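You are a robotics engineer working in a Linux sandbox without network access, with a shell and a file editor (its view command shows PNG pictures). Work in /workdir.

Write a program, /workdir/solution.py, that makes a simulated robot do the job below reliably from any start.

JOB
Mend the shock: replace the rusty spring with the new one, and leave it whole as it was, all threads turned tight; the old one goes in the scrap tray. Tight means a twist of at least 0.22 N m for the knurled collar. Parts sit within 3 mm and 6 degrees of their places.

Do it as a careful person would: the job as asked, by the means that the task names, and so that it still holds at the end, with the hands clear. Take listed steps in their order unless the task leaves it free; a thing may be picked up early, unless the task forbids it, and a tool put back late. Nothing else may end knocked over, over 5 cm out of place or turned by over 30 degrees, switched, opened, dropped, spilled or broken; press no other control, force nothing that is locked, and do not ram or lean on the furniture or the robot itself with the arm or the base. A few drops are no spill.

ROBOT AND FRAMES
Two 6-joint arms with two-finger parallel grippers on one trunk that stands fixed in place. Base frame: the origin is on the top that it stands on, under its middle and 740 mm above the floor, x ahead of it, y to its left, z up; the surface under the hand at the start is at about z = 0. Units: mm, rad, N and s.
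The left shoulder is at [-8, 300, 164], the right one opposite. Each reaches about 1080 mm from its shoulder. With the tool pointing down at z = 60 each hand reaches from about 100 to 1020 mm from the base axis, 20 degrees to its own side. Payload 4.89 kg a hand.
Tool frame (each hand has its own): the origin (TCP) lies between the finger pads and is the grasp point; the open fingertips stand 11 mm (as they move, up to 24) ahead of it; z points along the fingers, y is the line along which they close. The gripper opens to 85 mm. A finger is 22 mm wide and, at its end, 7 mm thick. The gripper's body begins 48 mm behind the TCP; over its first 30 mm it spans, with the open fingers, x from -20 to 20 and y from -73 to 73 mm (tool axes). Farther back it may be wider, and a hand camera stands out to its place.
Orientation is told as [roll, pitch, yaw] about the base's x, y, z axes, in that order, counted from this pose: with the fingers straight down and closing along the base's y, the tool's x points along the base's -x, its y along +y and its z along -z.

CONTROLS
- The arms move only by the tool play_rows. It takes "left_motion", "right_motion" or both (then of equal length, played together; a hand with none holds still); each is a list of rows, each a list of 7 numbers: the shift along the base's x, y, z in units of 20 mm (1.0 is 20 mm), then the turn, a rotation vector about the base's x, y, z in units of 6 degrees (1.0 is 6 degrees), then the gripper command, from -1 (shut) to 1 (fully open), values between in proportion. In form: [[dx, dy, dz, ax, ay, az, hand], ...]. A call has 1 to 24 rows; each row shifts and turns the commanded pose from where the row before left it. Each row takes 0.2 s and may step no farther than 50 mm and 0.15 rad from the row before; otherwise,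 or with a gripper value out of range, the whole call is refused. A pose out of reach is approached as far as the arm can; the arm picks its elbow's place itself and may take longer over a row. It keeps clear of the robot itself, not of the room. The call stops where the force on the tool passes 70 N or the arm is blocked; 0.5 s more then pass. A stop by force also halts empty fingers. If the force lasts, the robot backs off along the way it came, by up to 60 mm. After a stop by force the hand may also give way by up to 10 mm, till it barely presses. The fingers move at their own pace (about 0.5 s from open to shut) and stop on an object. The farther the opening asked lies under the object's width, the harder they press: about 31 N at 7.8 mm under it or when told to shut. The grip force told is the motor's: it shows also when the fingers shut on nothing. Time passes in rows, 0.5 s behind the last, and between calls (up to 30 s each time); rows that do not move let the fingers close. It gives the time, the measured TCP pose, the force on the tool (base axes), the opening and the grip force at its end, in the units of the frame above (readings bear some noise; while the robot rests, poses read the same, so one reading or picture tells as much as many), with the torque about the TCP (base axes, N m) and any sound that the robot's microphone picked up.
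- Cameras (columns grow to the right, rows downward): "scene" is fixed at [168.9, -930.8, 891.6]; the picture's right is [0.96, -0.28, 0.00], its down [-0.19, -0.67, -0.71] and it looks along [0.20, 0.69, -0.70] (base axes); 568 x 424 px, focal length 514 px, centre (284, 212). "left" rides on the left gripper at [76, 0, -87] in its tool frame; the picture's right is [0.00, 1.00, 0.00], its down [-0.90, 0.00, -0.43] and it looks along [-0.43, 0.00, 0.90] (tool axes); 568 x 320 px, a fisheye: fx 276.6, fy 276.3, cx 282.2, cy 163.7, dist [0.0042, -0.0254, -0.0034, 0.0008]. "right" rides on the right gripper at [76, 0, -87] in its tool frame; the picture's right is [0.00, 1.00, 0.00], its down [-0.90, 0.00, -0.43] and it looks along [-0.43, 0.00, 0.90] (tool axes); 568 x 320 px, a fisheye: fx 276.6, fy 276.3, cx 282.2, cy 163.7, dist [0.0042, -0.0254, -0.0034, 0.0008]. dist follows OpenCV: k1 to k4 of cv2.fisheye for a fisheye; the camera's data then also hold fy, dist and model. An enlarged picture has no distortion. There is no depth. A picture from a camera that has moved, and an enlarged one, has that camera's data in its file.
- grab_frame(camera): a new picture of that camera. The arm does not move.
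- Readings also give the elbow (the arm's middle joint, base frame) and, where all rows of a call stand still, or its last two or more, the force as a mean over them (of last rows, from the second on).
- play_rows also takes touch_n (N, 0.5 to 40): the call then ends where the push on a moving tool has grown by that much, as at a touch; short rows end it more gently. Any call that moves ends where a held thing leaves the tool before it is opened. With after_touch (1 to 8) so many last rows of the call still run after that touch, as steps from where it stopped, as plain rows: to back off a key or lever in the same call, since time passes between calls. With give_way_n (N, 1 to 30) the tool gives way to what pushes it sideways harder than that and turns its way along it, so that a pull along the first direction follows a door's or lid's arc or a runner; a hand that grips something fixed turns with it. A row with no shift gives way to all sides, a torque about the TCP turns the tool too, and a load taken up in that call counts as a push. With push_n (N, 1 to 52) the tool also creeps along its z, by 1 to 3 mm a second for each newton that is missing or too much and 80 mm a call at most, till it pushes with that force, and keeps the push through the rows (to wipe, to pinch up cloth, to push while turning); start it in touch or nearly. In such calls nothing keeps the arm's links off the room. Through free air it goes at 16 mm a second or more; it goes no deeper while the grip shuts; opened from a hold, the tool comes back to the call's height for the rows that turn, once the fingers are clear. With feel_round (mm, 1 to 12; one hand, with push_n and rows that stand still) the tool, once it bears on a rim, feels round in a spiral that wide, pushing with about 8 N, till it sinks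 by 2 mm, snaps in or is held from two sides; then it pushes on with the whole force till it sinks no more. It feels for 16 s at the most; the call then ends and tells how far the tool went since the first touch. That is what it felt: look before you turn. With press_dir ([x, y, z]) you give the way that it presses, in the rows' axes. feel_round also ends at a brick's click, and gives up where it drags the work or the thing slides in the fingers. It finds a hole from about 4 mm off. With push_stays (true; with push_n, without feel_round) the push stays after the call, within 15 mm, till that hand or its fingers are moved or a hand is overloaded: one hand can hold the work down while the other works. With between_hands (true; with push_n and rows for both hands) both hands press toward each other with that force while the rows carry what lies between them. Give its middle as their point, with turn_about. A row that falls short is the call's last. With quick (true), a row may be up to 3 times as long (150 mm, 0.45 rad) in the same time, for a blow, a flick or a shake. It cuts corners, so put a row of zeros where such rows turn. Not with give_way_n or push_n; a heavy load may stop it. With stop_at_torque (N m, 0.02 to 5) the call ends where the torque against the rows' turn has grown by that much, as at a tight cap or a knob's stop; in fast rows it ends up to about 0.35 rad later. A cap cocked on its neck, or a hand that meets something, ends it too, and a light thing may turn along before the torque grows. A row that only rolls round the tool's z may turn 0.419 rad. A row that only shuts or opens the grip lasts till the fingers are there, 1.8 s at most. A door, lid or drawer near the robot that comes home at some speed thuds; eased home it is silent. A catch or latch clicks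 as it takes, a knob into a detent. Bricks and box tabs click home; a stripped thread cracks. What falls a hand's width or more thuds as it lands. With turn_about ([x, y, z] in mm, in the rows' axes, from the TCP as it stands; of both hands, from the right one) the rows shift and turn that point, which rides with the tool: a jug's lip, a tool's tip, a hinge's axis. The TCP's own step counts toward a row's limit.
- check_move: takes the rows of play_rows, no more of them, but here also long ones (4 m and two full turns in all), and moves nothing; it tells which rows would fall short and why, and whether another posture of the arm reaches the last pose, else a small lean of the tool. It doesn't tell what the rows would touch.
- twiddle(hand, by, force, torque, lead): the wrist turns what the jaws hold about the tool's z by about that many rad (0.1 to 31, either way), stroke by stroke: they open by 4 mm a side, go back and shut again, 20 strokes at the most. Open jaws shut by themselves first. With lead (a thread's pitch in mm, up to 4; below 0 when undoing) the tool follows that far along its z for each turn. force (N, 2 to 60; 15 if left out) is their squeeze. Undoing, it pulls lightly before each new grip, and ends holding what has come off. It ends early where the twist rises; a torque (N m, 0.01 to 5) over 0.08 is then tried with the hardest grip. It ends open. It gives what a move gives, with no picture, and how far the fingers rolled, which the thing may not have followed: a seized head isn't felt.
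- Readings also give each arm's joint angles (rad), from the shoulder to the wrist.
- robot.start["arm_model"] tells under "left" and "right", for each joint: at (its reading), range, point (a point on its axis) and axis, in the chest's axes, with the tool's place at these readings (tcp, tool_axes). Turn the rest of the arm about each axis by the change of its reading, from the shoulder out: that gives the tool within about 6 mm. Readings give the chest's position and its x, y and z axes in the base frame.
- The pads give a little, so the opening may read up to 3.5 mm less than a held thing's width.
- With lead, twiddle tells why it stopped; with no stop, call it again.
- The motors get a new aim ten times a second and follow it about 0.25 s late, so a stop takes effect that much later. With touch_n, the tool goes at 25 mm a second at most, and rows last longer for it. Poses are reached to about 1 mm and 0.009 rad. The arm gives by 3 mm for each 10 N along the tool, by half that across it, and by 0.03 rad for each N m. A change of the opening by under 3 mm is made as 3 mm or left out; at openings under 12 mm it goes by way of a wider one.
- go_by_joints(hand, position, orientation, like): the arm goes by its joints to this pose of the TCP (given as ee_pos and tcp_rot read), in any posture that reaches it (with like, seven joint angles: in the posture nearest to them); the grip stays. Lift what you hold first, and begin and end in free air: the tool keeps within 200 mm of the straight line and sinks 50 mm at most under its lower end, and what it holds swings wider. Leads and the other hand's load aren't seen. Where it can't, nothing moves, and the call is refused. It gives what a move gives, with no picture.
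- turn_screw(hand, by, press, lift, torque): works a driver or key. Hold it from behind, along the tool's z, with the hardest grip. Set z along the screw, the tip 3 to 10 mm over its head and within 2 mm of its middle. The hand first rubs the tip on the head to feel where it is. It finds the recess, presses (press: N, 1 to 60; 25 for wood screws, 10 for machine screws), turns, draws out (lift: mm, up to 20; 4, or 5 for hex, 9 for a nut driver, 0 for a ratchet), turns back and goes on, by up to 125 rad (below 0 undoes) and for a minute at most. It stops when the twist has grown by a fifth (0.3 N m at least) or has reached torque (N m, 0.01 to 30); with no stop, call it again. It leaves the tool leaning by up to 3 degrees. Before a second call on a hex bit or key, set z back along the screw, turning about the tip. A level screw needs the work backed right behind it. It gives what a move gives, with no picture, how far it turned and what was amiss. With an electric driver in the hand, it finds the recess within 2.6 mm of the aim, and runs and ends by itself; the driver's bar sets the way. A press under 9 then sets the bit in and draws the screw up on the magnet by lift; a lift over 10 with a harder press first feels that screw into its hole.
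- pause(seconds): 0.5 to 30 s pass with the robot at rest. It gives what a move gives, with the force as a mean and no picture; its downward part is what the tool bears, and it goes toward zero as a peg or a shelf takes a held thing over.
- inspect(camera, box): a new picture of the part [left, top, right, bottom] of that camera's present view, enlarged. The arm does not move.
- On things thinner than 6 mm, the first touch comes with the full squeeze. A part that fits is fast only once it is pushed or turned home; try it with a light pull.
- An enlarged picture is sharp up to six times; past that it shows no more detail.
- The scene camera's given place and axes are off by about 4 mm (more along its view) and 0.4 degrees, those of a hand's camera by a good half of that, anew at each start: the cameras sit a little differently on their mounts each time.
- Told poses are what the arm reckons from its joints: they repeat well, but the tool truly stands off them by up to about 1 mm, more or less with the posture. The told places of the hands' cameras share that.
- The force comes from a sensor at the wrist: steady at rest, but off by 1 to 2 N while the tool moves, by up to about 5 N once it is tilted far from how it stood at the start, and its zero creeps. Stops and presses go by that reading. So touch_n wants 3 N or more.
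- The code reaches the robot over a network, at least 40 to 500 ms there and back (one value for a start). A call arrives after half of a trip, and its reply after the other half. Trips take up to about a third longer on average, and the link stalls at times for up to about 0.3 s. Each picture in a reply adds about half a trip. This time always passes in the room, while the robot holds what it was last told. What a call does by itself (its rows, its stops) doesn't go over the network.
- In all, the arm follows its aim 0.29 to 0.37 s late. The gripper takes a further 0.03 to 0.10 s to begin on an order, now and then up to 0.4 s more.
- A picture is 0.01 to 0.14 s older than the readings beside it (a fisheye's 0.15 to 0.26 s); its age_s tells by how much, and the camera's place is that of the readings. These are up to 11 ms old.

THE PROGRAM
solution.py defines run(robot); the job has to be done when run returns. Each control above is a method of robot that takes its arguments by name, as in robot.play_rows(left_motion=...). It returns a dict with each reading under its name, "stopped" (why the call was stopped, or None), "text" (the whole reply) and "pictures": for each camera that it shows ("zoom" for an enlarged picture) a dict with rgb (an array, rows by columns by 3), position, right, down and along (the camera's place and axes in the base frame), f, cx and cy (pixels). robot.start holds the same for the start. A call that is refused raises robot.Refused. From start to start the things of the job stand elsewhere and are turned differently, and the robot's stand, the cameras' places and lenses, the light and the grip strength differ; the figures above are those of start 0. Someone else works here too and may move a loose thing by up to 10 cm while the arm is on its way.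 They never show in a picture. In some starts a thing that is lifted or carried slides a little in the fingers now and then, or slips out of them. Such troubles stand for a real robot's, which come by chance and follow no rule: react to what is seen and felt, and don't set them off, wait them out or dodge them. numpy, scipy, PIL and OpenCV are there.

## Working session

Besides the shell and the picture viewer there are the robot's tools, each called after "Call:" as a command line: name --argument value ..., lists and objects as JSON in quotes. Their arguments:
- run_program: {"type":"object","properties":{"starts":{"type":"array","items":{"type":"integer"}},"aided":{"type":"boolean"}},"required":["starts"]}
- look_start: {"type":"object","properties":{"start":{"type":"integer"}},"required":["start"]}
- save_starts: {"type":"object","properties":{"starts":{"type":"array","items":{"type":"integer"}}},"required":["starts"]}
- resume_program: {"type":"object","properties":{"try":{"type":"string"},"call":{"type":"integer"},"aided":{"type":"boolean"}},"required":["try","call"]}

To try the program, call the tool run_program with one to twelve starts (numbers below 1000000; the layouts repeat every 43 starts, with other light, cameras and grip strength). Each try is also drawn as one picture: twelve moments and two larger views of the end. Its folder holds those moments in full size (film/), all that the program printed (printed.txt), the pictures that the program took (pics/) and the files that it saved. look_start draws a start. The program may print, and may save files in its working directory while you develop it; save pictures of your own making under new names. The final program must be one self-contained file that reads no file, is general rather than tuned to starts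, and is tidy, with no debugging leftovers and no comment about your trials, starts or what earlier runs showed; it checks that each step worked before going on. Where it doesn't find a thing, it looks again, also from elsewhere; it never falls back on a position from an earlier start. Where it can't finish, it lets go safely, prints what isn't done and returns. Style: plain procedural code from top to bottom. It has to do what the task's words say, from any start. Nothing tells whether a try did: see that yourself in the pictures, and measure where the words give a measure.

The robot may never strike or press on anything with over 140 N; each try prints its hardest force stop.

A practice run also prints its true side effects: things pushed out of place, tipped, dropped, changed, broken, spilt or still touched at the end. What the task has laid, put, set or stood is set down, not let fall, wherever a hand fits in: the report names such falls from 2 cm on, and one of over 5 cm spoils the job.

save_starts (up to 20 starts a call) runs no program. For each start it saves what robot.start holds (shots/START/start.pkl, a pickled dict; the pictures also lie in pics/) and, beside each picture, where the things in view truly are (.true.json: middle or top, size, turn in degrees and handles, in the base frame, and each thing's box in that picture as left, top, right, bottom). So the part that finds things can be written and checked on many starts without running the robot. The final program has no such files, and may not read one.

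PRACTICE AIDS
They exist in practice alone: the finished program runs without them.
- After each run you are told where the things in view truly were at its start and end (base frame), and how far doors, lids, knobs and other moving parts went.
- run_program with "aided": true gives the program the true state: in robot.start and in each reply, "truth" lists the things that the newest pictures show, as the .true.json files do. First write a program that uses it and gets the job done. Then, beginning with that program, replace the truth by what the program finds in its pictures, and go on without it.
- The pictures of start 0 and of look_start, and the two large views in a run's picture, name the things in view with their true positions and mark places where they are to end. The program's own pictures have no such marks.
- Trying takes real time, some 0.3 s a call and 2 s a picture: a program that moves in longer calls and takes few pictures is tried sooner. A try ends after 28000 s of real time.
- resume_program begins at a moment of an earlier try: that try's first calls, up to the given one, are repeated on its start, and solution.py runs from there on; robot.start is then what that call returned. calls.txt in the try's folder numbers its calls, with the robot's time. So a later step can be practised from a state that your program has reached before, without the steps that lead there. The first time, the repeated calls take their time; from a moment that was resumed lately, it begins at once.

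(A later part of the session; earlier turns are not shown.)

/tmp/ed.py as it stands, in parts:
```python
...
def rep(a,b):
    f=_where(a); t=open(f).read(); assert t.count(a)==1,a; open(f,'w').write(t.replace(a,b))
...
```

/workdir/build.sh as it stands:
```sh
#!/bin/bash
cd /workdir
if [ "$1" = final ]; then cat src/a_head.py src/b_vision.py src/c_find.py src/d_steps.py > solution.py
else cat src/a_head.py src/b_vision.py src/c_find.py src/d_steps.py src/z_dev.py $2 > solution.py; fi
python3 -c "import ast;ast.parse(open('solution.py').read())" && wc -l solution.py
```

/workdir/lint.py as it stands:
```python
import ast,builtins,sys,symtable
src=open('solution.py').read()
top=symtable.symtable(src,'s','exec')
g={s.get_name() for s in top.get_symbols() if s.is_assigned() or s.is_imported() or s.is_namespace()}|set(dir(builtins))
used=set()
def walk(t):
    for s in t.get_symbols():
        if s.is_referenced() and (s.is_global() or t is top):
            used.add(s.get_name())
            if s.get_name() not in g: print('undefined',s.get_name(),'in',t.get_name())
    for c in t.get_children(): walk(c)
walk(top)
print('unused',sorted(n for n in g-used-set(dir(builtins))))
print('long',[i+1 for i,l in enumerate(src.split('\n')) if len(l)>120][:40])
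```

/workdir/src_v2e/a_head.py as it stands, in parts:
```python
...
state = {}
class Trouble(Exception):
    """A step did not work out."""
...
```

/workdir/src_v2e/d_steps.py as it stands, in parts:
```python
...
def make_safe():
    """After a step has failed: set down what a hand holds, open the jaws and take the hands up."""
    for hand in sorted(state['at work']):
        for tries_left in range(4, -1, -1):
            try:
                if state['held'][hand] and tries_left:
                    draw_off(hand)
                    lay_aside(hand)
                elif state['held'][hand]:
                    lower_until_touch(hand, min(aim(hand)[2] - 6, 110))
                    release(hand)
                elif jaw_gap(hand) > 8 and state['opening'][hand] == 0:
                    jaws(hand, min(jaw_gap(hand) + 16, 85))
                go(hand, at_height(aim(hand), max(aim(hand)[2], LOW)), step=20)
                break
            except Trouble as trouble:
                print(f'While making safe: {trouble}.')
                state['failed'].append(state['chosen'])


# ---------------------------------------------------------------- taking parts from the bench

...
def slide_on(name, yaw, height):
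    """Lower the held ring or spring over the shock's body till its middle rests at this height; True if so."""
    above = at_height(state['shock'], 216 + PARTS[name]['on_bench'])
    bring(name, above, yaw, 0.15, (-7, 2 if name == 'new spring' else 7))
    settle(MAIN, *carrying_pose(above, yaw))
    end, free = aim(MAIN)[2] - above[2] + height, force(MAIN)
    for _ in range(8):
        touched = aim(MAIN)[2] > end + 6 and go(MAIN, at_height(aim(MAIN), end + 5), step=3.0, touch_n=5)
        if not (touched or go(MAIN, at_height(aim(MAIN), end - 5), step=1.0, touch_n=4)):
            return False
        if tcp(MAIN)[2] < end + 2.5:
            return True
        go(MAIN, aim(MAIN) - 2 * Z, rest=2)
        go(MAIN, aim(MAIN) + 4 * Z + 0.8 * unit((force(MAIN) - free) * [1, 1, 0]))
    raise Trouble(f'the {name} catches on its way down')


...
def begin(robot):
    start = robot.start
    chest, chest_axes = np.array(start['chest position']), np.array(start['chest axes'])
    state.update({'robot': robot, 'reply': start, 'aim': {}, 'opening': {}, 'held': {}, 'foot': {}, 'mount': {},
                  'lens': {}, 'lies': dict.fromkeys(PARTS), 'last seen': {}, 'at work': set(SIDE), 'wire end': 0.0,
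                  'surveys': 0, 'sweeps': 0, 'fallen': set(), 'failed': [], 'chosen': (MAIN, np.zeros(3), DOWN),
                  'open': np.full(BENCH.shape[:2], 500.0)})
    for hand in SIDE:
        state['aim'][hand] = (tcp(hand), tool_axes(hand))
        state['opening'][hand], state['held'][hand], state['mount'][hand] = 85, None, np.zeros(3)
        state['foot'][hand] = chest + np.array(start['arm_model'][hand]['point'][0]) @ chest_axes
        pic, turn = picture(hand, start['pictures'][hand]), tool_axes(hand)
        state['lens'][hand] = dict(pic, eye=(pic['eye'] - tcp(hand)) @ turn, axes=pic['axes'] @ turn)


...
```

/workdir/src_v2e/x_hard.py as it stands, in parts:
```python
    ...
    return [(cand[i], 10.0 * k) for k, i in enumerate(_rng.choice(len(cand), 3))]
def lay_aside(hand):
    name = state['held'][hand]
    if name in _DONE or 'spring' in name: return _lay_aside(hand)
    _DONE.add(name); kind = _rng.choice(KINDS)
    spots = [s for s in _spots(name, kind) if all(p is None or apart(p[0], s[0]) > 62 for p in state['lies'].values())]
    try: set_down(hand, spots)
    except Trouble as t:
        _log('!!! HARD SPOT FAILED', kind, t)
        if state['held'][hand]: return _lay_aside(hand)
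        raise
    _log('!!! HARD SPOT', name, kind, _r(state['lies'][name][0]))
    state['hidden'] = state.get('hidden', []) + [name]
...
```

```bash
cd /workdir; python3 - <<'E'
exec(open('/tmp/ed.py').read())
rep("""    for _ in range(8):
        try:
            step(name)""","""    state['failed'] = []
    for _ in range(8):
        try:
            step(name)""")
rep("""            return
        lay_aside(hand)
    raise Trouble(f'the {name} could not be taken the right way up')""","""            return
        state['failed'].append(state['chosen'])
        lay_aside(hand)
    raise Trouble(f'the {name} could not be taken the right way up')""")
rep("""'fallen': set(), 'failed': [], 'chosen'""","""'fallen': set(), 'chosen'""")
E
grep -n "failed" src/[a-d]_*.py; grep -n "failed" src/x_hard.py src/x_scen.py src/x_drop.py src/z_dev.py; cat src/x_scen.py; cat src/x_drop.py
```

```text
src/c_find.py:222:    """Of the options (place, turn, cost), the one that suits a hand best. One that failed before counts less."""
src/c_find.py:226:        failed = sum(h == hand and np.linalg.norm(p - place) < 30 and np.trace(t.T @ turn) > 2.8
src/c_find.py:227:                     for h, p, t in state['failed'])
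src/c_find.py:228:        return (crowding(hand, name, place, turn, opening, target) + extra + 25 * (hand != MAIN) + 60 * failed
src/d_steps.py:129:    """After a step has failed: set down what a hand holds, open the jaws and take the hands up."""
src/d_steps.py:145:                state['failed'].append(state['chosen'])
src/d_steps.py:341:        state['failed'].append(state['chosen'])
src/d_steps.py:594:    state['failed'] = []
src/d_steps.py:601:            state['failed'].append(state['chosen'])


_T = {(520, 212, 411, 502, -251, 407): 'tray+V1+new_spring,0,0,0', (474, 29, 436, 474, -372, 463): 'tray+V2+washer,0,0,0', (465, 97, 399, 442, -346, 457): 'wall,0,-11,0', (564, 443, 392, 465, -95, 378): 'wall,20,-12,45', (364, 134, 476, 458, -324, 470): 'wall,-20,-12,90', (474, 41, 427, 488, -376, 437): 'wall,10,-12,-90', (573, 415, 380, 377, -94, 447): 'wall,0,16,0', (445, 166, 425, 512, -314, 402): 'wall,-45,16,60'}
_SC = ['']; _DONE = set()
_begin = begin
def begin(robot):
    _begin(robot); k = np.r_[tcp('left'), tcp('right')]
    _SC[0] = _T[min(_T, key=lambda t: np.abs(k - t).sum())]; _log('SCENARIO', _SC[0])
def _drop(hand, offset):
    name = state['held'][hand]
    if np.any(offset): go(hand, aim(hand) + offset, step=10)
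    _log('!!! FORCED DROP', name, _r(tcp(hand)))
    state['opening'][hand] = PARTS[name]['width'] + 12
    command('play_rows', **{hand + '_motion': [[0, 0, 0, 0, 0, 0, state['opening'][hand] / 42.5 - 1]]})
    go(hand, aim(hand) + 50 * Z)
    jaws(hand, 0)
_bring = bring
def bring(name, *a):
    _bring(name, *a)
    for sc in _SC[0].split('+'):
        p = sc.split(',')
        if p[0] == name.replace(' ', '_') and sc not in _DONE:
            _DONE.add(sc); _drop(MAIN, np.array([float(v) for v in p[1:]])); break
_set_down = set_down
def set_down(hand, spots, floor=0.0, tipped=False):
    if floor and 'tray' in _SC[0] and 'tray' not in _DONE:
        _DONE.add('tray'); _drop(hand, np.array([-12.0, 0, 0]))
    return _set_down(hand, spots, floor, tipped)
def _flip(name):
    if 'flip' in _SC[0]: turn_over(name)
_lay_aside = lay_aside
def lay_aside(hand):
    p = _SC[0].split(',')
    if p[0] == 'wall' and 'wall' not in _DONE:
        _DONE.add('wall'); find_tray(); c = state['tray'][1]
        spot = np.array([c[:, 0].mean() + float(p[1]), c[:, 1].min() + float(p[2]), 40.0]); turn = facing(np.radians(float(p[3])))
        place = spot - turn @ state['in hand'][0] + 4 * Z
        travel(hand, place + 30 * Z, turn); settle(hand, place, turn)
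        STEPS[4:] = [s for s in STEPS if s[0] == 'push in the first bush']
        _drop(hand, np.zeros(3))
    return _lay_aside(hand)
def _check_tray(name):
    if 'V1' in _SC[0]:
        find(name); was = where(name)[0]; pick_up(name); mid = find_tray()
        spot = mid + 35 * Y * (-1 if was[1] > mid[1] else 1)
        set_down(MAIN, [(spot, 0.0)], TRAY_FLOOR)
    elif 'V2' in _SC[0]:
        find(name); lay_aside(take(name)); stand_in_tray(name)
    check_tray(name)
STEPS[-1] = (STEPS[-1][0], _check_tray, STEPS[-1][2])
STEPS.insert([s[0] for s in STEPS].index('screw the collar tight'), ('flip', _flip, 'collar'))


# dev only: open the fingers in mid carry now and then, to exercise the recovery code
import random
_play = play
_RNG = [None]; _LEFT = {}; _DROPS = [0]; _SEEN = set()
def play(hand, poses, rest=0, **options):
    name = state['held'][hand]
    if _RNG[0] is None: _RNG[0] = random.Random(int(abs(state['robot'].start['left_ee_pos'][0]) * 10) + SEED)
    key = (name, _TITLE[0])
    if name and key not in _SEEN:
        _SEEN.add(key)
        if _DROPS[0] < MAX_DROPS and _RNG[0].random() < DROP_P.get(name, 0):
            _LEFT[key] = _RNG[0].uniform(20, 620 if 'spring' in name else 380)
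    if name and key in _LEFT and not options and state['opening'][hand] == 0 and not any(f.name in ('screw_stroke', 'comes_away') for f in traceback.extract_stack()):
        last = aim(hand)
        for i, (p, t) in enumerate(poses):
            _LEFT[key] -= np.linalg.norm(p - last); last = p
            if TRIGGER(name, p, _LEFT[key]):
                del _LEFT[key]; _DROPS[0] += 1
                if i: _play(hand, poses[:i])
                _log('!!! FORCED DROP', name, _r(tcp(hand)))
                state['opening'][hand] = PARTS[name]['width'] + 10
                _play(hand, poses[i:i + 3], rest=1)
                state['opening'][hand] = 0
                _play(hand, [state['aim'][hand]])
                poses = poses[i + 3:] or poses[-1:]
                break
    return _play(hand, poses, rest, **options)
_TITLE = ['']; _attempt2 = attempt
def attempt(title, step, name):
    _TITLE[0] = title
    return _attempt2(title, step, name)
SEED = 1; MAX_DROPS = 2
DROP_P = {'rusty spring': 1, 'new spring': 1}
def TRIGGER(name, p, left):
    if name == 'new spring': return apart(p, state['shock']) < 14 and p[2] > 300
    return apart(p, state['tray'][0]) < 45
```

```bash
cd /workdir; ./build.sh final && python3 lint.py; ./build.sh
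```

```text
1743 solution.py
unused ['run']
long []
1831 solution.py
```

Call:
run_program --starts '[313,314,315,316,317,318,319,320,321,322,323,324]'

```text
start 313: the program ran to its end; ended at 727 s after 377 calls; force stops 0; side effects: none; picture: runs/053_start313/film.png
truly, at the start (base frame, mm): new spring middle [213.0, -148.0, 48.0], turned 75.0 degrees; nylon washer middle [250.0, -50.0, 155.0], turned -90.0 degrees; knurled collar middle [250.0, -50.0, 166.0], turned -90.0 degrees; eye bush middle [250.0, -39.0, 195.0], turned 90.0 degrees; eye bush middle [250.0, -61.0, 195.0], turned 90.0 degrees; rusty spring middle [250.0, -50.0, 104.0], turned -90.0 degrees; shock scrap top [330.0, 230.0, 4.0], turned -90.0 degrees; leaflet middle [532.0, -303.0, 133.0], turned -102.0 degrees
truly, at the end (base frame, mm): new spring middle [250.0, -51.0, 104.0], turned -91.0 degrees; nylon washer middle [250.0, -50.0, 155.0], turned -90.0 degrees; knurled collar middle [250.0, -50.0, 166.0], turned -164.0 degrees; eye bush middle [250.0, -39.0, 195.0], turned 180.0 degrees; eye bush middle [250.0, -61.0, 195.0], turned 0.0 degrees; rusty spring middle [333.0, 230.0, 52.0], turned -105.0 degrees; shock scrap top [330.0, 230.0, 4.0], turned -90.0 degrees; scrap tray middle [330.0, 230.0, 18.0], turned -90.0 degrees
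The shock is mended and the rusty spring is in the scrap tray.

start 314: the program ran to its end; ended at 632 s after 383 calls; force stops 0; side effects: none; picture: runs/053_start314/film.png
truly, at the start (base frame, mm): new spring middle [303.0, -272.0, 48.0], turned 6.0 degrees; nylon washer middle [350.0, -150.0, 155.0], turned -90.0 degrees; knurled collar middle [350.0, -150.0, 166.0], turned -90.0 degrees; eye bush middle [350.0, -139.0, 195.0], turned 90.0 degrees; eye bush middle [350.0, -161.0, 195.0], turned 90.0 degrees; rusty spring middle [350.0, -150.0, 104.0], turned -90.0 degrees; shock scrap top [430.0, 130.0, 4.0], turned -90.0 degrees; leaflet middle [589.0, -289.0, 133.0], turned -96.0 degrees; scrap tray middle [430.0, 130.0, 18.0], turned -90.0 degrees
truly, at the end (base frame, mm): new spring middle [351.0, -150.0, 104.0], turned -89.0 degrees; nylon washer middle [350.0, -150.0, 155.0], turned -90.0 degrees; knurled collar middle [350.0, -150.0, 166.0], turned -179.0 degrees; eye bush middle [350.0, -139.0, 195.0], turned 0.0 degrees; eye bush middle [350.0, -161.0, 195.0], turned 0.0 degrees; rusty spring middle [433.0, 134.0, 52.0], turned -104.0 degrees; shock scrap top [430.0, 130.0, 4.0], turned -90.0 degrees
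The shock is mended and the rusty spring is in the scrap tray.

start 315: the program ran to its end; ended at 614 s after 378 calls; force stops 0; side effects: none; picture: runs/053_start315/film.png
truly, at the start (base frame, mm): new spring middle [255.0, -86.0, 48.0], turned -42.0 degrees; nylon washer middle [250.0, 50.0, 155.0], turned -90.0 degrees; knurled collar middle [250.0, 50.0, 166.0], turned -90.0 degrees; eye bush middle [250.0, 61.0, 195.0], turned 90.0 degrees; eye bush middle [250.0, 39.0, 195.0], turned 90.0 degrees; rusty spring middle [250.0, 50.0, 104.0], turned -90.0 degrees; shock scrap top [330.0, 330.0, 4.0], turned -90.0 degrees; leaflet middle [489.0, -159.0, 133.0], turned -96.0 degrees; wooden mallet middle [690.0, 550.0, 30.0], turned -82.0 degrees; scrap tray middle [330.0, 330.0, 18.0], turned -90.0 degrees
truly, at the end (base frame, mm): new spring middle [250.0, 50.0, 104.0], turned -89.0 degrees; nylon washer middle [250.0, 50.0, 155.0], turned -89.0 degrees; knurled collar middle [250.0, 50.0, 166.0], turned -175.0 degrees; eye bush middle [250.0, 61.0, 195.0], turned 0.0 degrees; eye bush middle [250.0, 39.0, 195.0], turned 180.0 degrees; rusty spring middle [332.0, 334.0, 52.0], turned -75.0 degrees; shock scrap top [330.0, 330.0, 4.0], turned -90.0 degrees; scrap tray middle [330.0, 330.0, 18.0], turned -90.0 degrees
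The shock is mended and the rusty spring is in the scrap tray.

start 316: the program ran to its end; ended at 685 s after 375 calls; force stops 0; side effects: none; picture: runs/053_start316/film.png
truly, at the start (base frame, mm): new spring middle [153.0, -61.0, 48.0], turned 12.0 degrees; nylon washer middle [300.0, 0.0, 155.0], turned -90.0 degrees; knurled collar middle [300.0, 0.0, 166.0], turned -90.0 degrees; eye bush middle [300.0, 11.0, 195.0], turned 90.0 degrees; eye bush middle [300.0, -11.0, 195.0], turned 90.0 degrees; rusty spring middle [300.0, 0.0, 104.0], turned -90.0 degrees; shock scrap top [380.0, 280.0, 4.0], turned -90.0 degrees; scrap tray middle [380.0, 280.0, 18.0], turned -90.0 degrees
truly, at the end (base frame, mm): new spring middle [300.0, -1.0, 104.0], turned -90.0 degrees; nylon washer middle [300.0, -1.0, 155.0], turned -119.0 degrees; knurled collar middle [300.0, 0.0, 166.0], turned -150.0 degrees; eye bush middle [300.0, 11.0, 195.0], turned 0.0 degrees; eye bush middle [300.0, -11.0, 195.0], turned 0.0 degrees; rusty spring middle [381.0, 280.0, 52.0], turned -94.0 degrees; shock scrap top [380.0, 280.0, 4.0], turned -90.0 degrees; scrap tray middle [380.0, 280.0, 18.0], turned -90.0 degrees
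The shock is mended and the rusty spring is in the scrap tray.

start 317: the program ran to its end; ended at 716 s after 394 calls; force stops 0; side effects: none; picture: runs/053_start317/film.png
truly, at the start (base frame, mm): new spring middle [257.0, -161.0, 48.0], turned 70.0 degrees; nylon washer middle [350.0, -150.0, 155.0], turned -90.0 degrees; knurled collar middle [350.0, -150.0, 166.0], turned -90.0 degrees; eye bush middle [350.0, -139.0, 195.0], turned 90.0 degrees; eye bush middle [350.0, -161.0, 195.0], turned 90.0 degrees; rusty spring middle [350.0, -150.0, 104.0], turned -90.0 degrees; shock scrap top [430.0, 130.0, 4.0], turned -90.0 degrees; leaflet middle [657.0, -313.0, 133.0], turned -108.0 degrees
truly, at the end (base frame, mm): new spring middle [349.0, -150.0, 104.0], turned -88.0 degrees; nylon washer middle [350.0, -151.0, 155.0], turned -72.0 degrees; knurled collar middle [350.0, -150.0, 166.0], turned -179.0 degrees; eye bush middle [350.0, -139.0, 195.0], turned 180.0 degrees; eye bush middle [350.0, -161.0, 195.0], turned 0.0 degrees; rusty spring middle [431.0, 129.0, 52.0], turned -108.0 degrees; shock scrap top [430.0, 130.0, 4.0], turned -90.0 degrees
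The shock is mended and the rusty spring is in the scrap tray.

start 318: the program ran to its end; ended at 650 s after 370 calls; force stops 0; side effects: none; picture: runs/053_start318/film.png
truly, at the start (base frame, mm): new spring middle [493.0, -125.0, 48.0], turned -158.0 degrees; nylon washer middle [350.0, -50.0, 155.0], turned -90.0 degrees; knurled collar middle [350.0, -50.0, 166.0], turned -90.0 degrees; eye bush middle [350.0, -39.0, 195.0], turned 90.0 degrees; eye bush middle [350.0, -61.0, 195.0], turned 90.0 degrees; rusty spring middle [350.0, -50.0, 104.0], turned -90.0 degrees; shock scrap top [430.0, 230.0, 4.0], turned -90.0 degrees; scrap tray middle [430.0, 230.0, 18.0], turned -90.0 degrees
truly, at the end (base frame, mm): new spring middle [349.0, -49.0, 104.0], turned -95.0 degrees; nylon washer middle [349.0, -50.0, 155.0], turned -88.0 degrees; knurled collar middle [350.0, -50.0, 166.0], turned -166.0 degrees; eye bush middle [350.0, -39.0, 195.0], turned 180.0 degrees; eye bush middle [350.0, -61.0, 195.0], turned 180.0 degrees; rusty spring middle [428.0, 234.0, 52.0], turned -105.0 degrees; shock scrap top [430.0, 230.0, 4.0], turned -90.0 degrees
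The shock is mended and the rusty spring is in the scrap tray.

start 319: the program ran to its end; ended at 681 s after 371 calls; force stops 0; side effects: none; picture: runs/053_start319/film.png
truly, at the start (base frame, mm): new spring middle [267.0, -91.0, 48.0], turned 108.0 degrees; nylon washer middle [350.0, 0.0, 155.0], turned -90.0 degrees; knurled collar middle [350.0, 0.0, 166.0], turned -90.0 degrees; eye bush middle [350.0, 11.0, 195.0], turned 90.0 degrees; eye bush middle [350.0, -11.0, 195.0], turned 90.0 degrees; rusty spring middle [350.0, 0.0, 104.0], turned -90.0 degrees; shock scrap top [430.0, 280.0, 4.0], turned -90.0 degrees
truly, at the end (base frame, mm): new spring middle [351.0, 0.0, 104.0], turned -91.0 degrees; nylon washer middle [350.0, 0.0, 155.0], turned -90.0 degrees; knurled collar middle [350.0, 0.0, 166.0], turned -165.0 degrees; eye bush middle [350.0, 11.0, 195.0], turned 180.0 degrees; eye bush middle [350.0, -11.0, 195.0], turned 180.0 degrees; rusty spring middle [431.0, 280.0, 52.0], turned -90.0 degrees; shock scrap top [430.0, 280.0, 4.0], turned -90.0 degrees
The shock is mended and the rusty spring is in the scrap tray.

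start 320: the program ran to its end; ended at 720 s after 384 calls; force stops 0; side effects: none; picture: runs/053_start320/film.png
truly, at the start (base frame, mm): new spring middle [194.0, -213.0, 48.0], turned 79.0 degrees; nylon washer middle [350.0, -150.0, 155.0], turned -90.0 degrees; knurled collar middle [350.0, -150.0, 166.0], turned -90.0 degrees; eye bush middle [350.0, -139.0, 195.0], turned 90.0 degrees; eye bush middle [350.0, -161.0, 195.0], turned 90.0 degrees; rusty spring middle [350.0, -150.0, 104.0], turned -90.0 degrees; shock scrap top [430.0, 130.0, 4.0], turned -90.0 degrees; scrap tray middle [430.0, 130.0, 18.0], turned -90.0 degrees; leaflet middle [585.0, -412.0, 133.0], turned -111.0 degrees
truly, at the end (base frame, mm): new spring middle [350.0, -150.0, 104.0], turned -89.0 degrees; nylon washer middle [350.0, -150.0, 155.0], turned -89.0 degrees; knurled collar middle [350.0, -150.0, 166.0], turned 179.0 degrees; eye bush middle [350.0, -139.0, 195.0], turned 0.0 degrees; eye bush middle [350.0, -161.0, 195.0], turned 0.0 degrees; rusty spring middle [430.0, 128.0, 52.0], turned -105.0 degrees; shock scrap top [430.0, 130.0, 4.0], turned -90.0 degrees
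The shock is mended and the rusty spring is in the scrap tray.

start 321: the program ran to its end; ended at 690 s after 399 calls; force stops 0; side effects: none; picture: runs/053_start321/film.png
truly, at the start (base frame, mm): new spring middle [429.0, -183.0, 48.0], turned 162.0 degrees; nylon washer middle [350.0, -50.0, 155.0], turned -90.0 degrees; knurled collar middle [350.0, -50.0, 166.0], turned -90.0 degrees; eye bush middle [350.0, -39.0, 195.0], turned 90.0 degrees; eye bush middle [350.0, -61.0, 195.0], turned 90.0 degrees; rusty spring middle [350.0, -50.0, 104.0], turned -90.0 degrees; shock scrap top [430.0, 230.0, 4.0], turned -90.0 degrees; leaflet middle [649.0, -205.0, 133.0], turned -74.0 degrees; scrap tray middle [430.0, 230.0, 18.0], turned -90.0 degrees
truly, at the end (base frame, mm): new spring middle [351.0, -50.0, 104.0], turned -92.0 degrees; nylon washer middle [350.0, -50.0, 155.0], turned -90.0 degrees; knurled collar middle [350.0, -50.0, 166.0], turned -81.0 degrees; eye bush middle [350.0, -39.0, 195.0], turned 180.0 degrees; eye bush middle [350.0, -61.0, 195.0], turned 0.0 degrees; rusty spring middle [431.0, 230.0, 52.0], turned -90.0 degrees; shock scrap top [430.0, 230.0, 4.0], turned -90.0 degrees
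Trying to screw the collar tight: the fingers missed the collar.
The shock is mended and the rusty spring is in the scrap tray.

start 322: the program ran to its end; ended at 700 s after 378 calls; force stops 0; side effects: none; picture: runs/053_start322/film.png
truly, at the start (base frame, mm): new spring middle [359.0, -64.0, 48.0], turned 94.0 degrees; nylon washer middle [350.0, -150.0, 155.0], turned -90.0 degrees; knurled collar middle [350.0, -150.0, 166.0], turned -90.0 degrees; eye bush middle [350.0, -139.0, 195.0], turned 90.0 degrees; eye bush middle [350.0, -161.0, 195.0], turned 90.0 degrees; rusty spring middle [350.0, -150.0, 104.0], turned -90.0 degrees; shock scrap top [430.0, 130.0, 4.0], turned -90.0 degrees; leaflet middle [620.0, -391.0, 133.0], turned -85.0 degrees; scrap tray middle [430.0, 130.0, 18.0], turned -90.0 degrees
truly, at the end (base frame, mm): new spring middle [350.0, -150.0, 104.0], turned -90.0 degrees; nylon washer middle [350.0, -150.0, 155.0], turned -90.0 degrees; knurled collar middle [350.0, -150.0, 166.0], turned -159.0 degrees; eye bush middle [350.0, -139.0, 195.0], turned 180.0 degrees; eye bush middle [350.0, -161.0, 195.0], turned 0.0 degrees; rusty spring middle [430.0, 129.0, 52.0], turned -105.0 degrees; shock scrap top [430.0, 130.0, 4.0], turned -90.0 degrees
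The shock is mended and the rusty spring is in the scrap tray.

start 323: the program ran to its end; ended at 792 s after 483 calls; force stops 0; side effects: none; picture: runs/053_start323/film.png
truly, at the start (base frame, mm): new spring middle [238.0, -382.0, 48.0], turned 147.0 degrees; nylon washer middle [350.0, -150.0, 155.0], turned -90.0 degrees; knurled collar middle [350.0, -150.0, 166.0], turned -90.0 degrees; eye bush middle [350.0, -139.0, 195.0], turned 90.0 degrees; eye bush middle [350.0, -161.0, 195.0], turned 90.0 degrees; rusty spring middle [350.0, -150.0, 104.0], turned -90.0 degrees; shock scrap top [430.0, 130.0, 4.0], turned -90.0 degrees; scrap tray middle [430.0, 130.0, 18.0], turned -90.0 degrees
truly, at the end (base frame, mm): new spring middle [350.0, -151.0, 104.0], turned -93.0 degrees; nylon washer middle [350.0, -151.0, 155.0], turned -90.0 degrees; knurled collar middle [350.0, -150.0, 166.0], turned 162.0 degrees; eye bush middle [350.0, -139.0, 195.0], turned 0.0 degrees; eye bush middle [350.0, -161.0, 195.0], turned 0.0 degrees; rusty spring middle [430.0, 130.0, 52.0], turned -105.0 degrees; shock scrap top [430.0, 130.0, 4.0], turned -90.0 degrees
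Trying to screw the collar tight: the collar slipped out of the fingers.
Trying to push in the first bush: the fingers missed the first bush.
The shock is mended and the rusty spring is in the scrap tray.

start 324: the program ran to its end; ended at 690 s after 372 calls; force stops 0; side effects: none; picture: runs/053_start324/film.png
truly, at the start (base frame, mm): new spring middle [159.0, -107.0, 48.0], turned -56.0 degrees; nylon washer middle [250.0, -50.0, 155.0], turned -90.0 degrees; knurled collar middle [250.0, -50.0, 166.0], turned -90.0 degrees; eye bush middle [250.0, -39.0, 195.0], turned 90.0 degrees; eye bush middle [250.0, -61.0, 195.0], turned 90.0 degrees; rusty spring middle [250.0, -50.0, 104.0], turned -90.0 degrees; shock scrap top [330.0, 230.0, 4.0], turned -90.0 degrees; leaflet middle [550.0, -186.0, 133.0], turned -88.0 degrees
truly, at the end (base frame, mm): new spring middle [249.0, -50.0, 104.0], turned -89.0 degrees; nylon washer middle [250.0, -50.0, 155.0], turned -90.0 degrees; knurled collar middle [250.0, -50.0, 166.0], turned -166.0 degrees; eye bush middle [250.0, -39.0, 195.0], turned 180.0 degrees; eye bush middle [250.0, -61.0, 195.0], turned 0.0 degrees; rusty spring middle [332.0, 230.0, 52.0], turned -105.0 degrees; shock scrap top [330.0, 230.0, 4.0], turned -90.0 degrees; scrap tray middle [330.0, 230.0, 18.0], turned -90.0 degrees
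The shock is mended and the rusty spring is in the scrap tray.
```

```bash
cd /workdir; for s in 321 323 324; do echo == $s; n=$(grep -n "rose to the torque" runs/053_start$s/log.txt | head -1 | cut -d: -f1); sed -n "$((n-6)),$((n+4))p" runs/053_start$s/log.txt | cut -c1-330; done
```

```text
== 321
  #313 549.5 l [350.2, -49.7, 183.7] [0.002, 0.003, 1.929] F [-3.0, -1.3, 1.3] Tz 0.01 w 50.8 32.9 
  #314 552.5 l [350.3, -49.8, 183.4] [0.001, 0.005, 0.925] F [1.0, 0.1, 0.3] Tz -0.2 w 50.8 32.6 stopped in row 12 (left hand): the torque grew by the amount asked; the commanded pose is now the measured one
  #315 554.1 l [350.4, -49.8, 183.4] [0.001, 0.005, 0.941] F [-0.2, 1.1, 0.2] Tz 0.03 w 64.0 0.0 
  #316 555.3 l [350.4, -49.8, 183.4] [0.002, 0.005, 0.241] F [-0.9, 0.3, 0.5] Tz 0.03 w 64.0 0.0 
  #317 556.3 l [350.9, -48.9, 183.4] [0.002, 0.005, 0.243] F [-0.8, 0.4, 0.4] Tz 0.03 w 64.0 0.0 
  #318 557.2 l [351.4, -49.3, 184.4] [0.0, -0.005, 0.236] F [-0.5, 0.8, 0.6] Tz 0.02 w 64.0 0.0 
  #319 570.9 l [351.2, -49.9, 184.8] [0.002, -0.005, -0.131] F [-0.3, 1.1, 0.5] Tz 0.02 w 74.8 0.1 fingers rolled: 0.122 | strokes: 2 | stopped: the twist at the wrist rose to the torque asked for
  #320 572.5 l [351.0, -49.8, 255.3] [0.002, -0.005, -0.131] F [-0.2, 1.3, -0.3] Tz 0.02 w 74.8 0.1 
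  #321 574.2 l [350.9, -49.9, 255.1] [0.002, -0.003, -0.009] F [-0.8, 1.1, 0.1] Tz 0.03 w 85.2 0.0 
  #322 inspect left
* look_on_shock collar [350.8, -49.5, 166.3] ax [0.0, 0.0, 1.0] ph 0 [0.95] true [] cpu 0.1
== 323
  #359 601.5 l [350.7, -150.7, 183.3] [0.002, 0.0, 1.81] F [-0.1, 0.6, 0.5] Tz 0.02 w 64.1 0.0 
  #360 603.2 l [350.5, -150.9, 183.7] [0.0, -0.002, 1.808] F [-2.5, 0.9, 1.9] Tz -0.02 w 50.7 31.0 
  #361 606.4 l [349.6, -150.5, 183.5] [0.0, 0.004, 0.719] F [-0.1, 1.8, 0.4] Tz -0.2 w 50.7 31.1 stopped in row 13 (left hand): the torque grew by the amount asked; the commanded pose is now the measured one
  #362 607.5 l [349.6, -150.5, 183.4] [0.0, 0.004, 0.73] F [0.0, 0.6, 0.4] Tz 0.02 w 63.6 0.1 
  #363 608.7 l [349.5, -150.5, 183.3] [0.0, 0.004, 0.119] F [0.2, 0.7, 0.4] Tz 0.0 w 63.6 0.2 
  #364 609.6 l [350.1, -151.1, 183.3] [0.0, 0.003, 0.121] F [0.0, 0.8, 0.2] Tz 0.01 w 63.6 0.1 
  #365 623.0 l [350.2, -150.2, 183.7] [0.005, 0.002, -0.288] F [-0.1, 0.3, 0.4] Tz 0.01 w 75.6 0.0 fingers rolled: 0.14 | strokes: 2 | stopped: the twist at the wrist rose to the torque asked for
  #366 624.6 l [350.3, -150.3, 255.2] [0.005, 0.0, -0.288] F [-0.3, 0.3, -0.4] Tz 0.0 w 75.6 0.1 
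  #367 625.9 l [350.6, -150.8, 254.9] [0.003, -0.003, 0.002] F [-0.4, 0.6, 0.2] Tz -0.01 w 85.1 0.0 
  #368 inspect left
* look_on_shock collar [350.5, -150.6, 166.2] ax [0.0, 0.0, 1.0] ph 0 [0.92] true [] cpu 0.1
== 324
  #287 543.1 l [249.8, -49.7, 183.6] [-0.005, 0.002, 1.78] F [2.6, -2.1, 0.4] Tz 0.04 w 50.7 43.8 
  #288 546.2 l [250.1, -49.8, 183.4] [-0.006, 0.0, 0.736] F [-1.5, 2.1, 3.3] Tz -0.23 w 50.7 43.5 stopped in row 13 (left hand): the torque grew by the amount asked; the commanded pose is now the measured one
  #289 547.5 l [250.1, -49.8, 183.4] [-0.004, 0.0, 0.75] F [-1.3, 0.5, 0.3] Tz 0.0 w 64.9 0.0 
  #290 548.7 l [250.1, -49.8, 183.3] [-0.005, 0.0, 0.094] F [-1.3, -0.2, 0.1] Tz 0.0 w 64.9 0.0 
  #291 549.8 l [249.5, -49.2, 183.3] [0.002, 0.005, 0.094] F [-1.0, 0.3, 0.3] Tz -0.01 w 64.9 0.0 
  #292 550.8 l [249.9, -49.8, 184.2] [0.002, 0.005, 0.086] F [-1.3, 0.6, 0.0] Tz -0.01 w 64.9 0.0 
  #293 565.0 l [249.8, -50.0, 185.1] [0.004, -0.002, -0.349] F [-1.3, 0.7, 0.3] Tz 0.0 w 74.8 0.0 fingers rolled: 0.332 | strokes: 2 | stopped: the twist at the wrist rose to the torque asked for
  #294 566.6 l [249.4, -49.7, 255.2] [0.002, -0.004, -0.349] F [-1.6, 0.2, 0.3] Tz -0.01 w 74.8 0.1 
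  #295 568.1 l [249.2, -49.6, 255.0] [-0.002, 0.002, -0.011] F [-1.3, 0.2, 0.3] Tz -0.01 w 85.3 0.1 
  #296 inspect left
* look_on_shock collar [249.5, -49.6, 166.5] ax [0.0, 0.0, 1.0] ph 0 [0.91] true [] cpu 0.1
```

View /workdir/runs/053_start321/film.png

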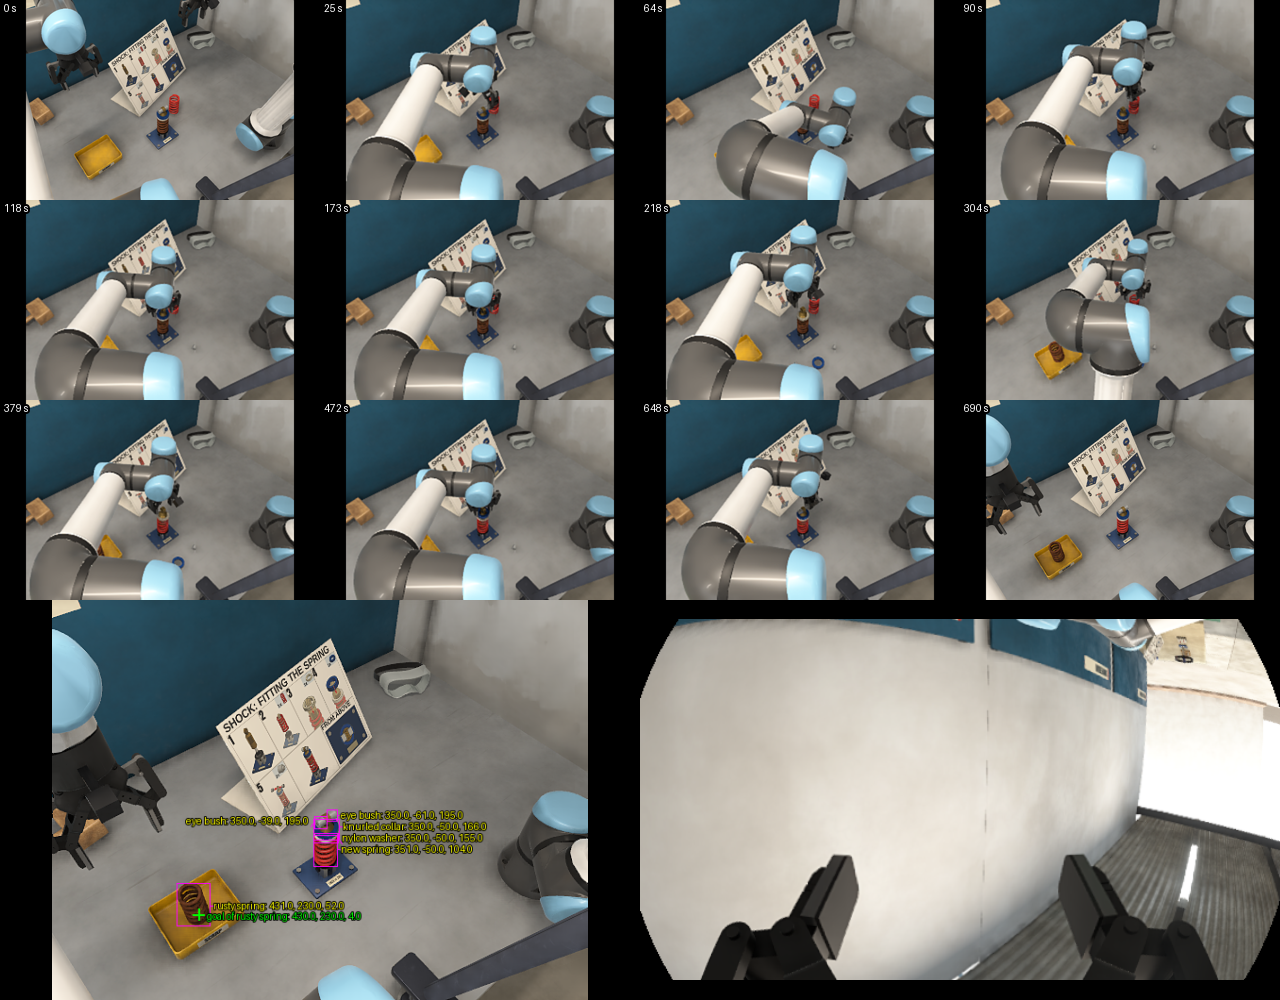

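```bash
cd /workdir; ./build.sh final && python3 lint.py; cp solution.py final_v2.py.bak; md5sum solution.py; grep -n "open(\|pickle\|truth\|_log\|import " solution.py; grep -n "^\s*#" solution.py | cut -c1-150
```

```text
1743 solution.py
unused ['run']
long []
181b1ea8645874d2d66479acf7573655  solution.py
8:import cv2
9:import numpy as np
10:from scipy.optimize import least_squares
11:from scipy.spatial.transform import Rotation
18:# Tubes (axis, from, to, outer radius, inner radius) that make up each shape, about its own middle.
19:# The middle of a bush is that of its thick part; the middle of the shock is that of its eye.
36:# For each part: its shape and colour, its width in the jaws, the opening to pass over it, how far its
37:# middle lies ahead of the TCP when held, and the height of its middle on the bench and on the shock.
50:# Hue range in degrees and least saturation.
53:# The arm's links, the wrist's offset, the radius of the trunk's foot, and the TCP's heights when it crosses the bench.
130:# ---------------------------------------------------------------- moving the arms
294:# ---------------------------------------------------------------- pictures
360:# ---------------------------------------------------------------- outlines of the parts
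438:# ---------------------------------------------------------------- fitting outlines to a picture
542:# ---------------------------------------------------------------- the bench as a whole
653:# ---------------------------------------------------------------- choosing poses that leave room
800:# ---------------------------------------------------------------- finding the shock, the tray and the parts
1130:# ---------------------------------------------------------------- holding and setting down
1275:# ---------------------------------------------------------------- taking parts from the bench
1379:# ---------------------------------------------------------------- taking parts from the shock
1473:# ---------------------------------------------------------------- the steps: taking the shock apart
1534:# ---------------------------------------------------------------- the steps: putting the shock together
1682:# ---------------------------------------------------------------- the job
```

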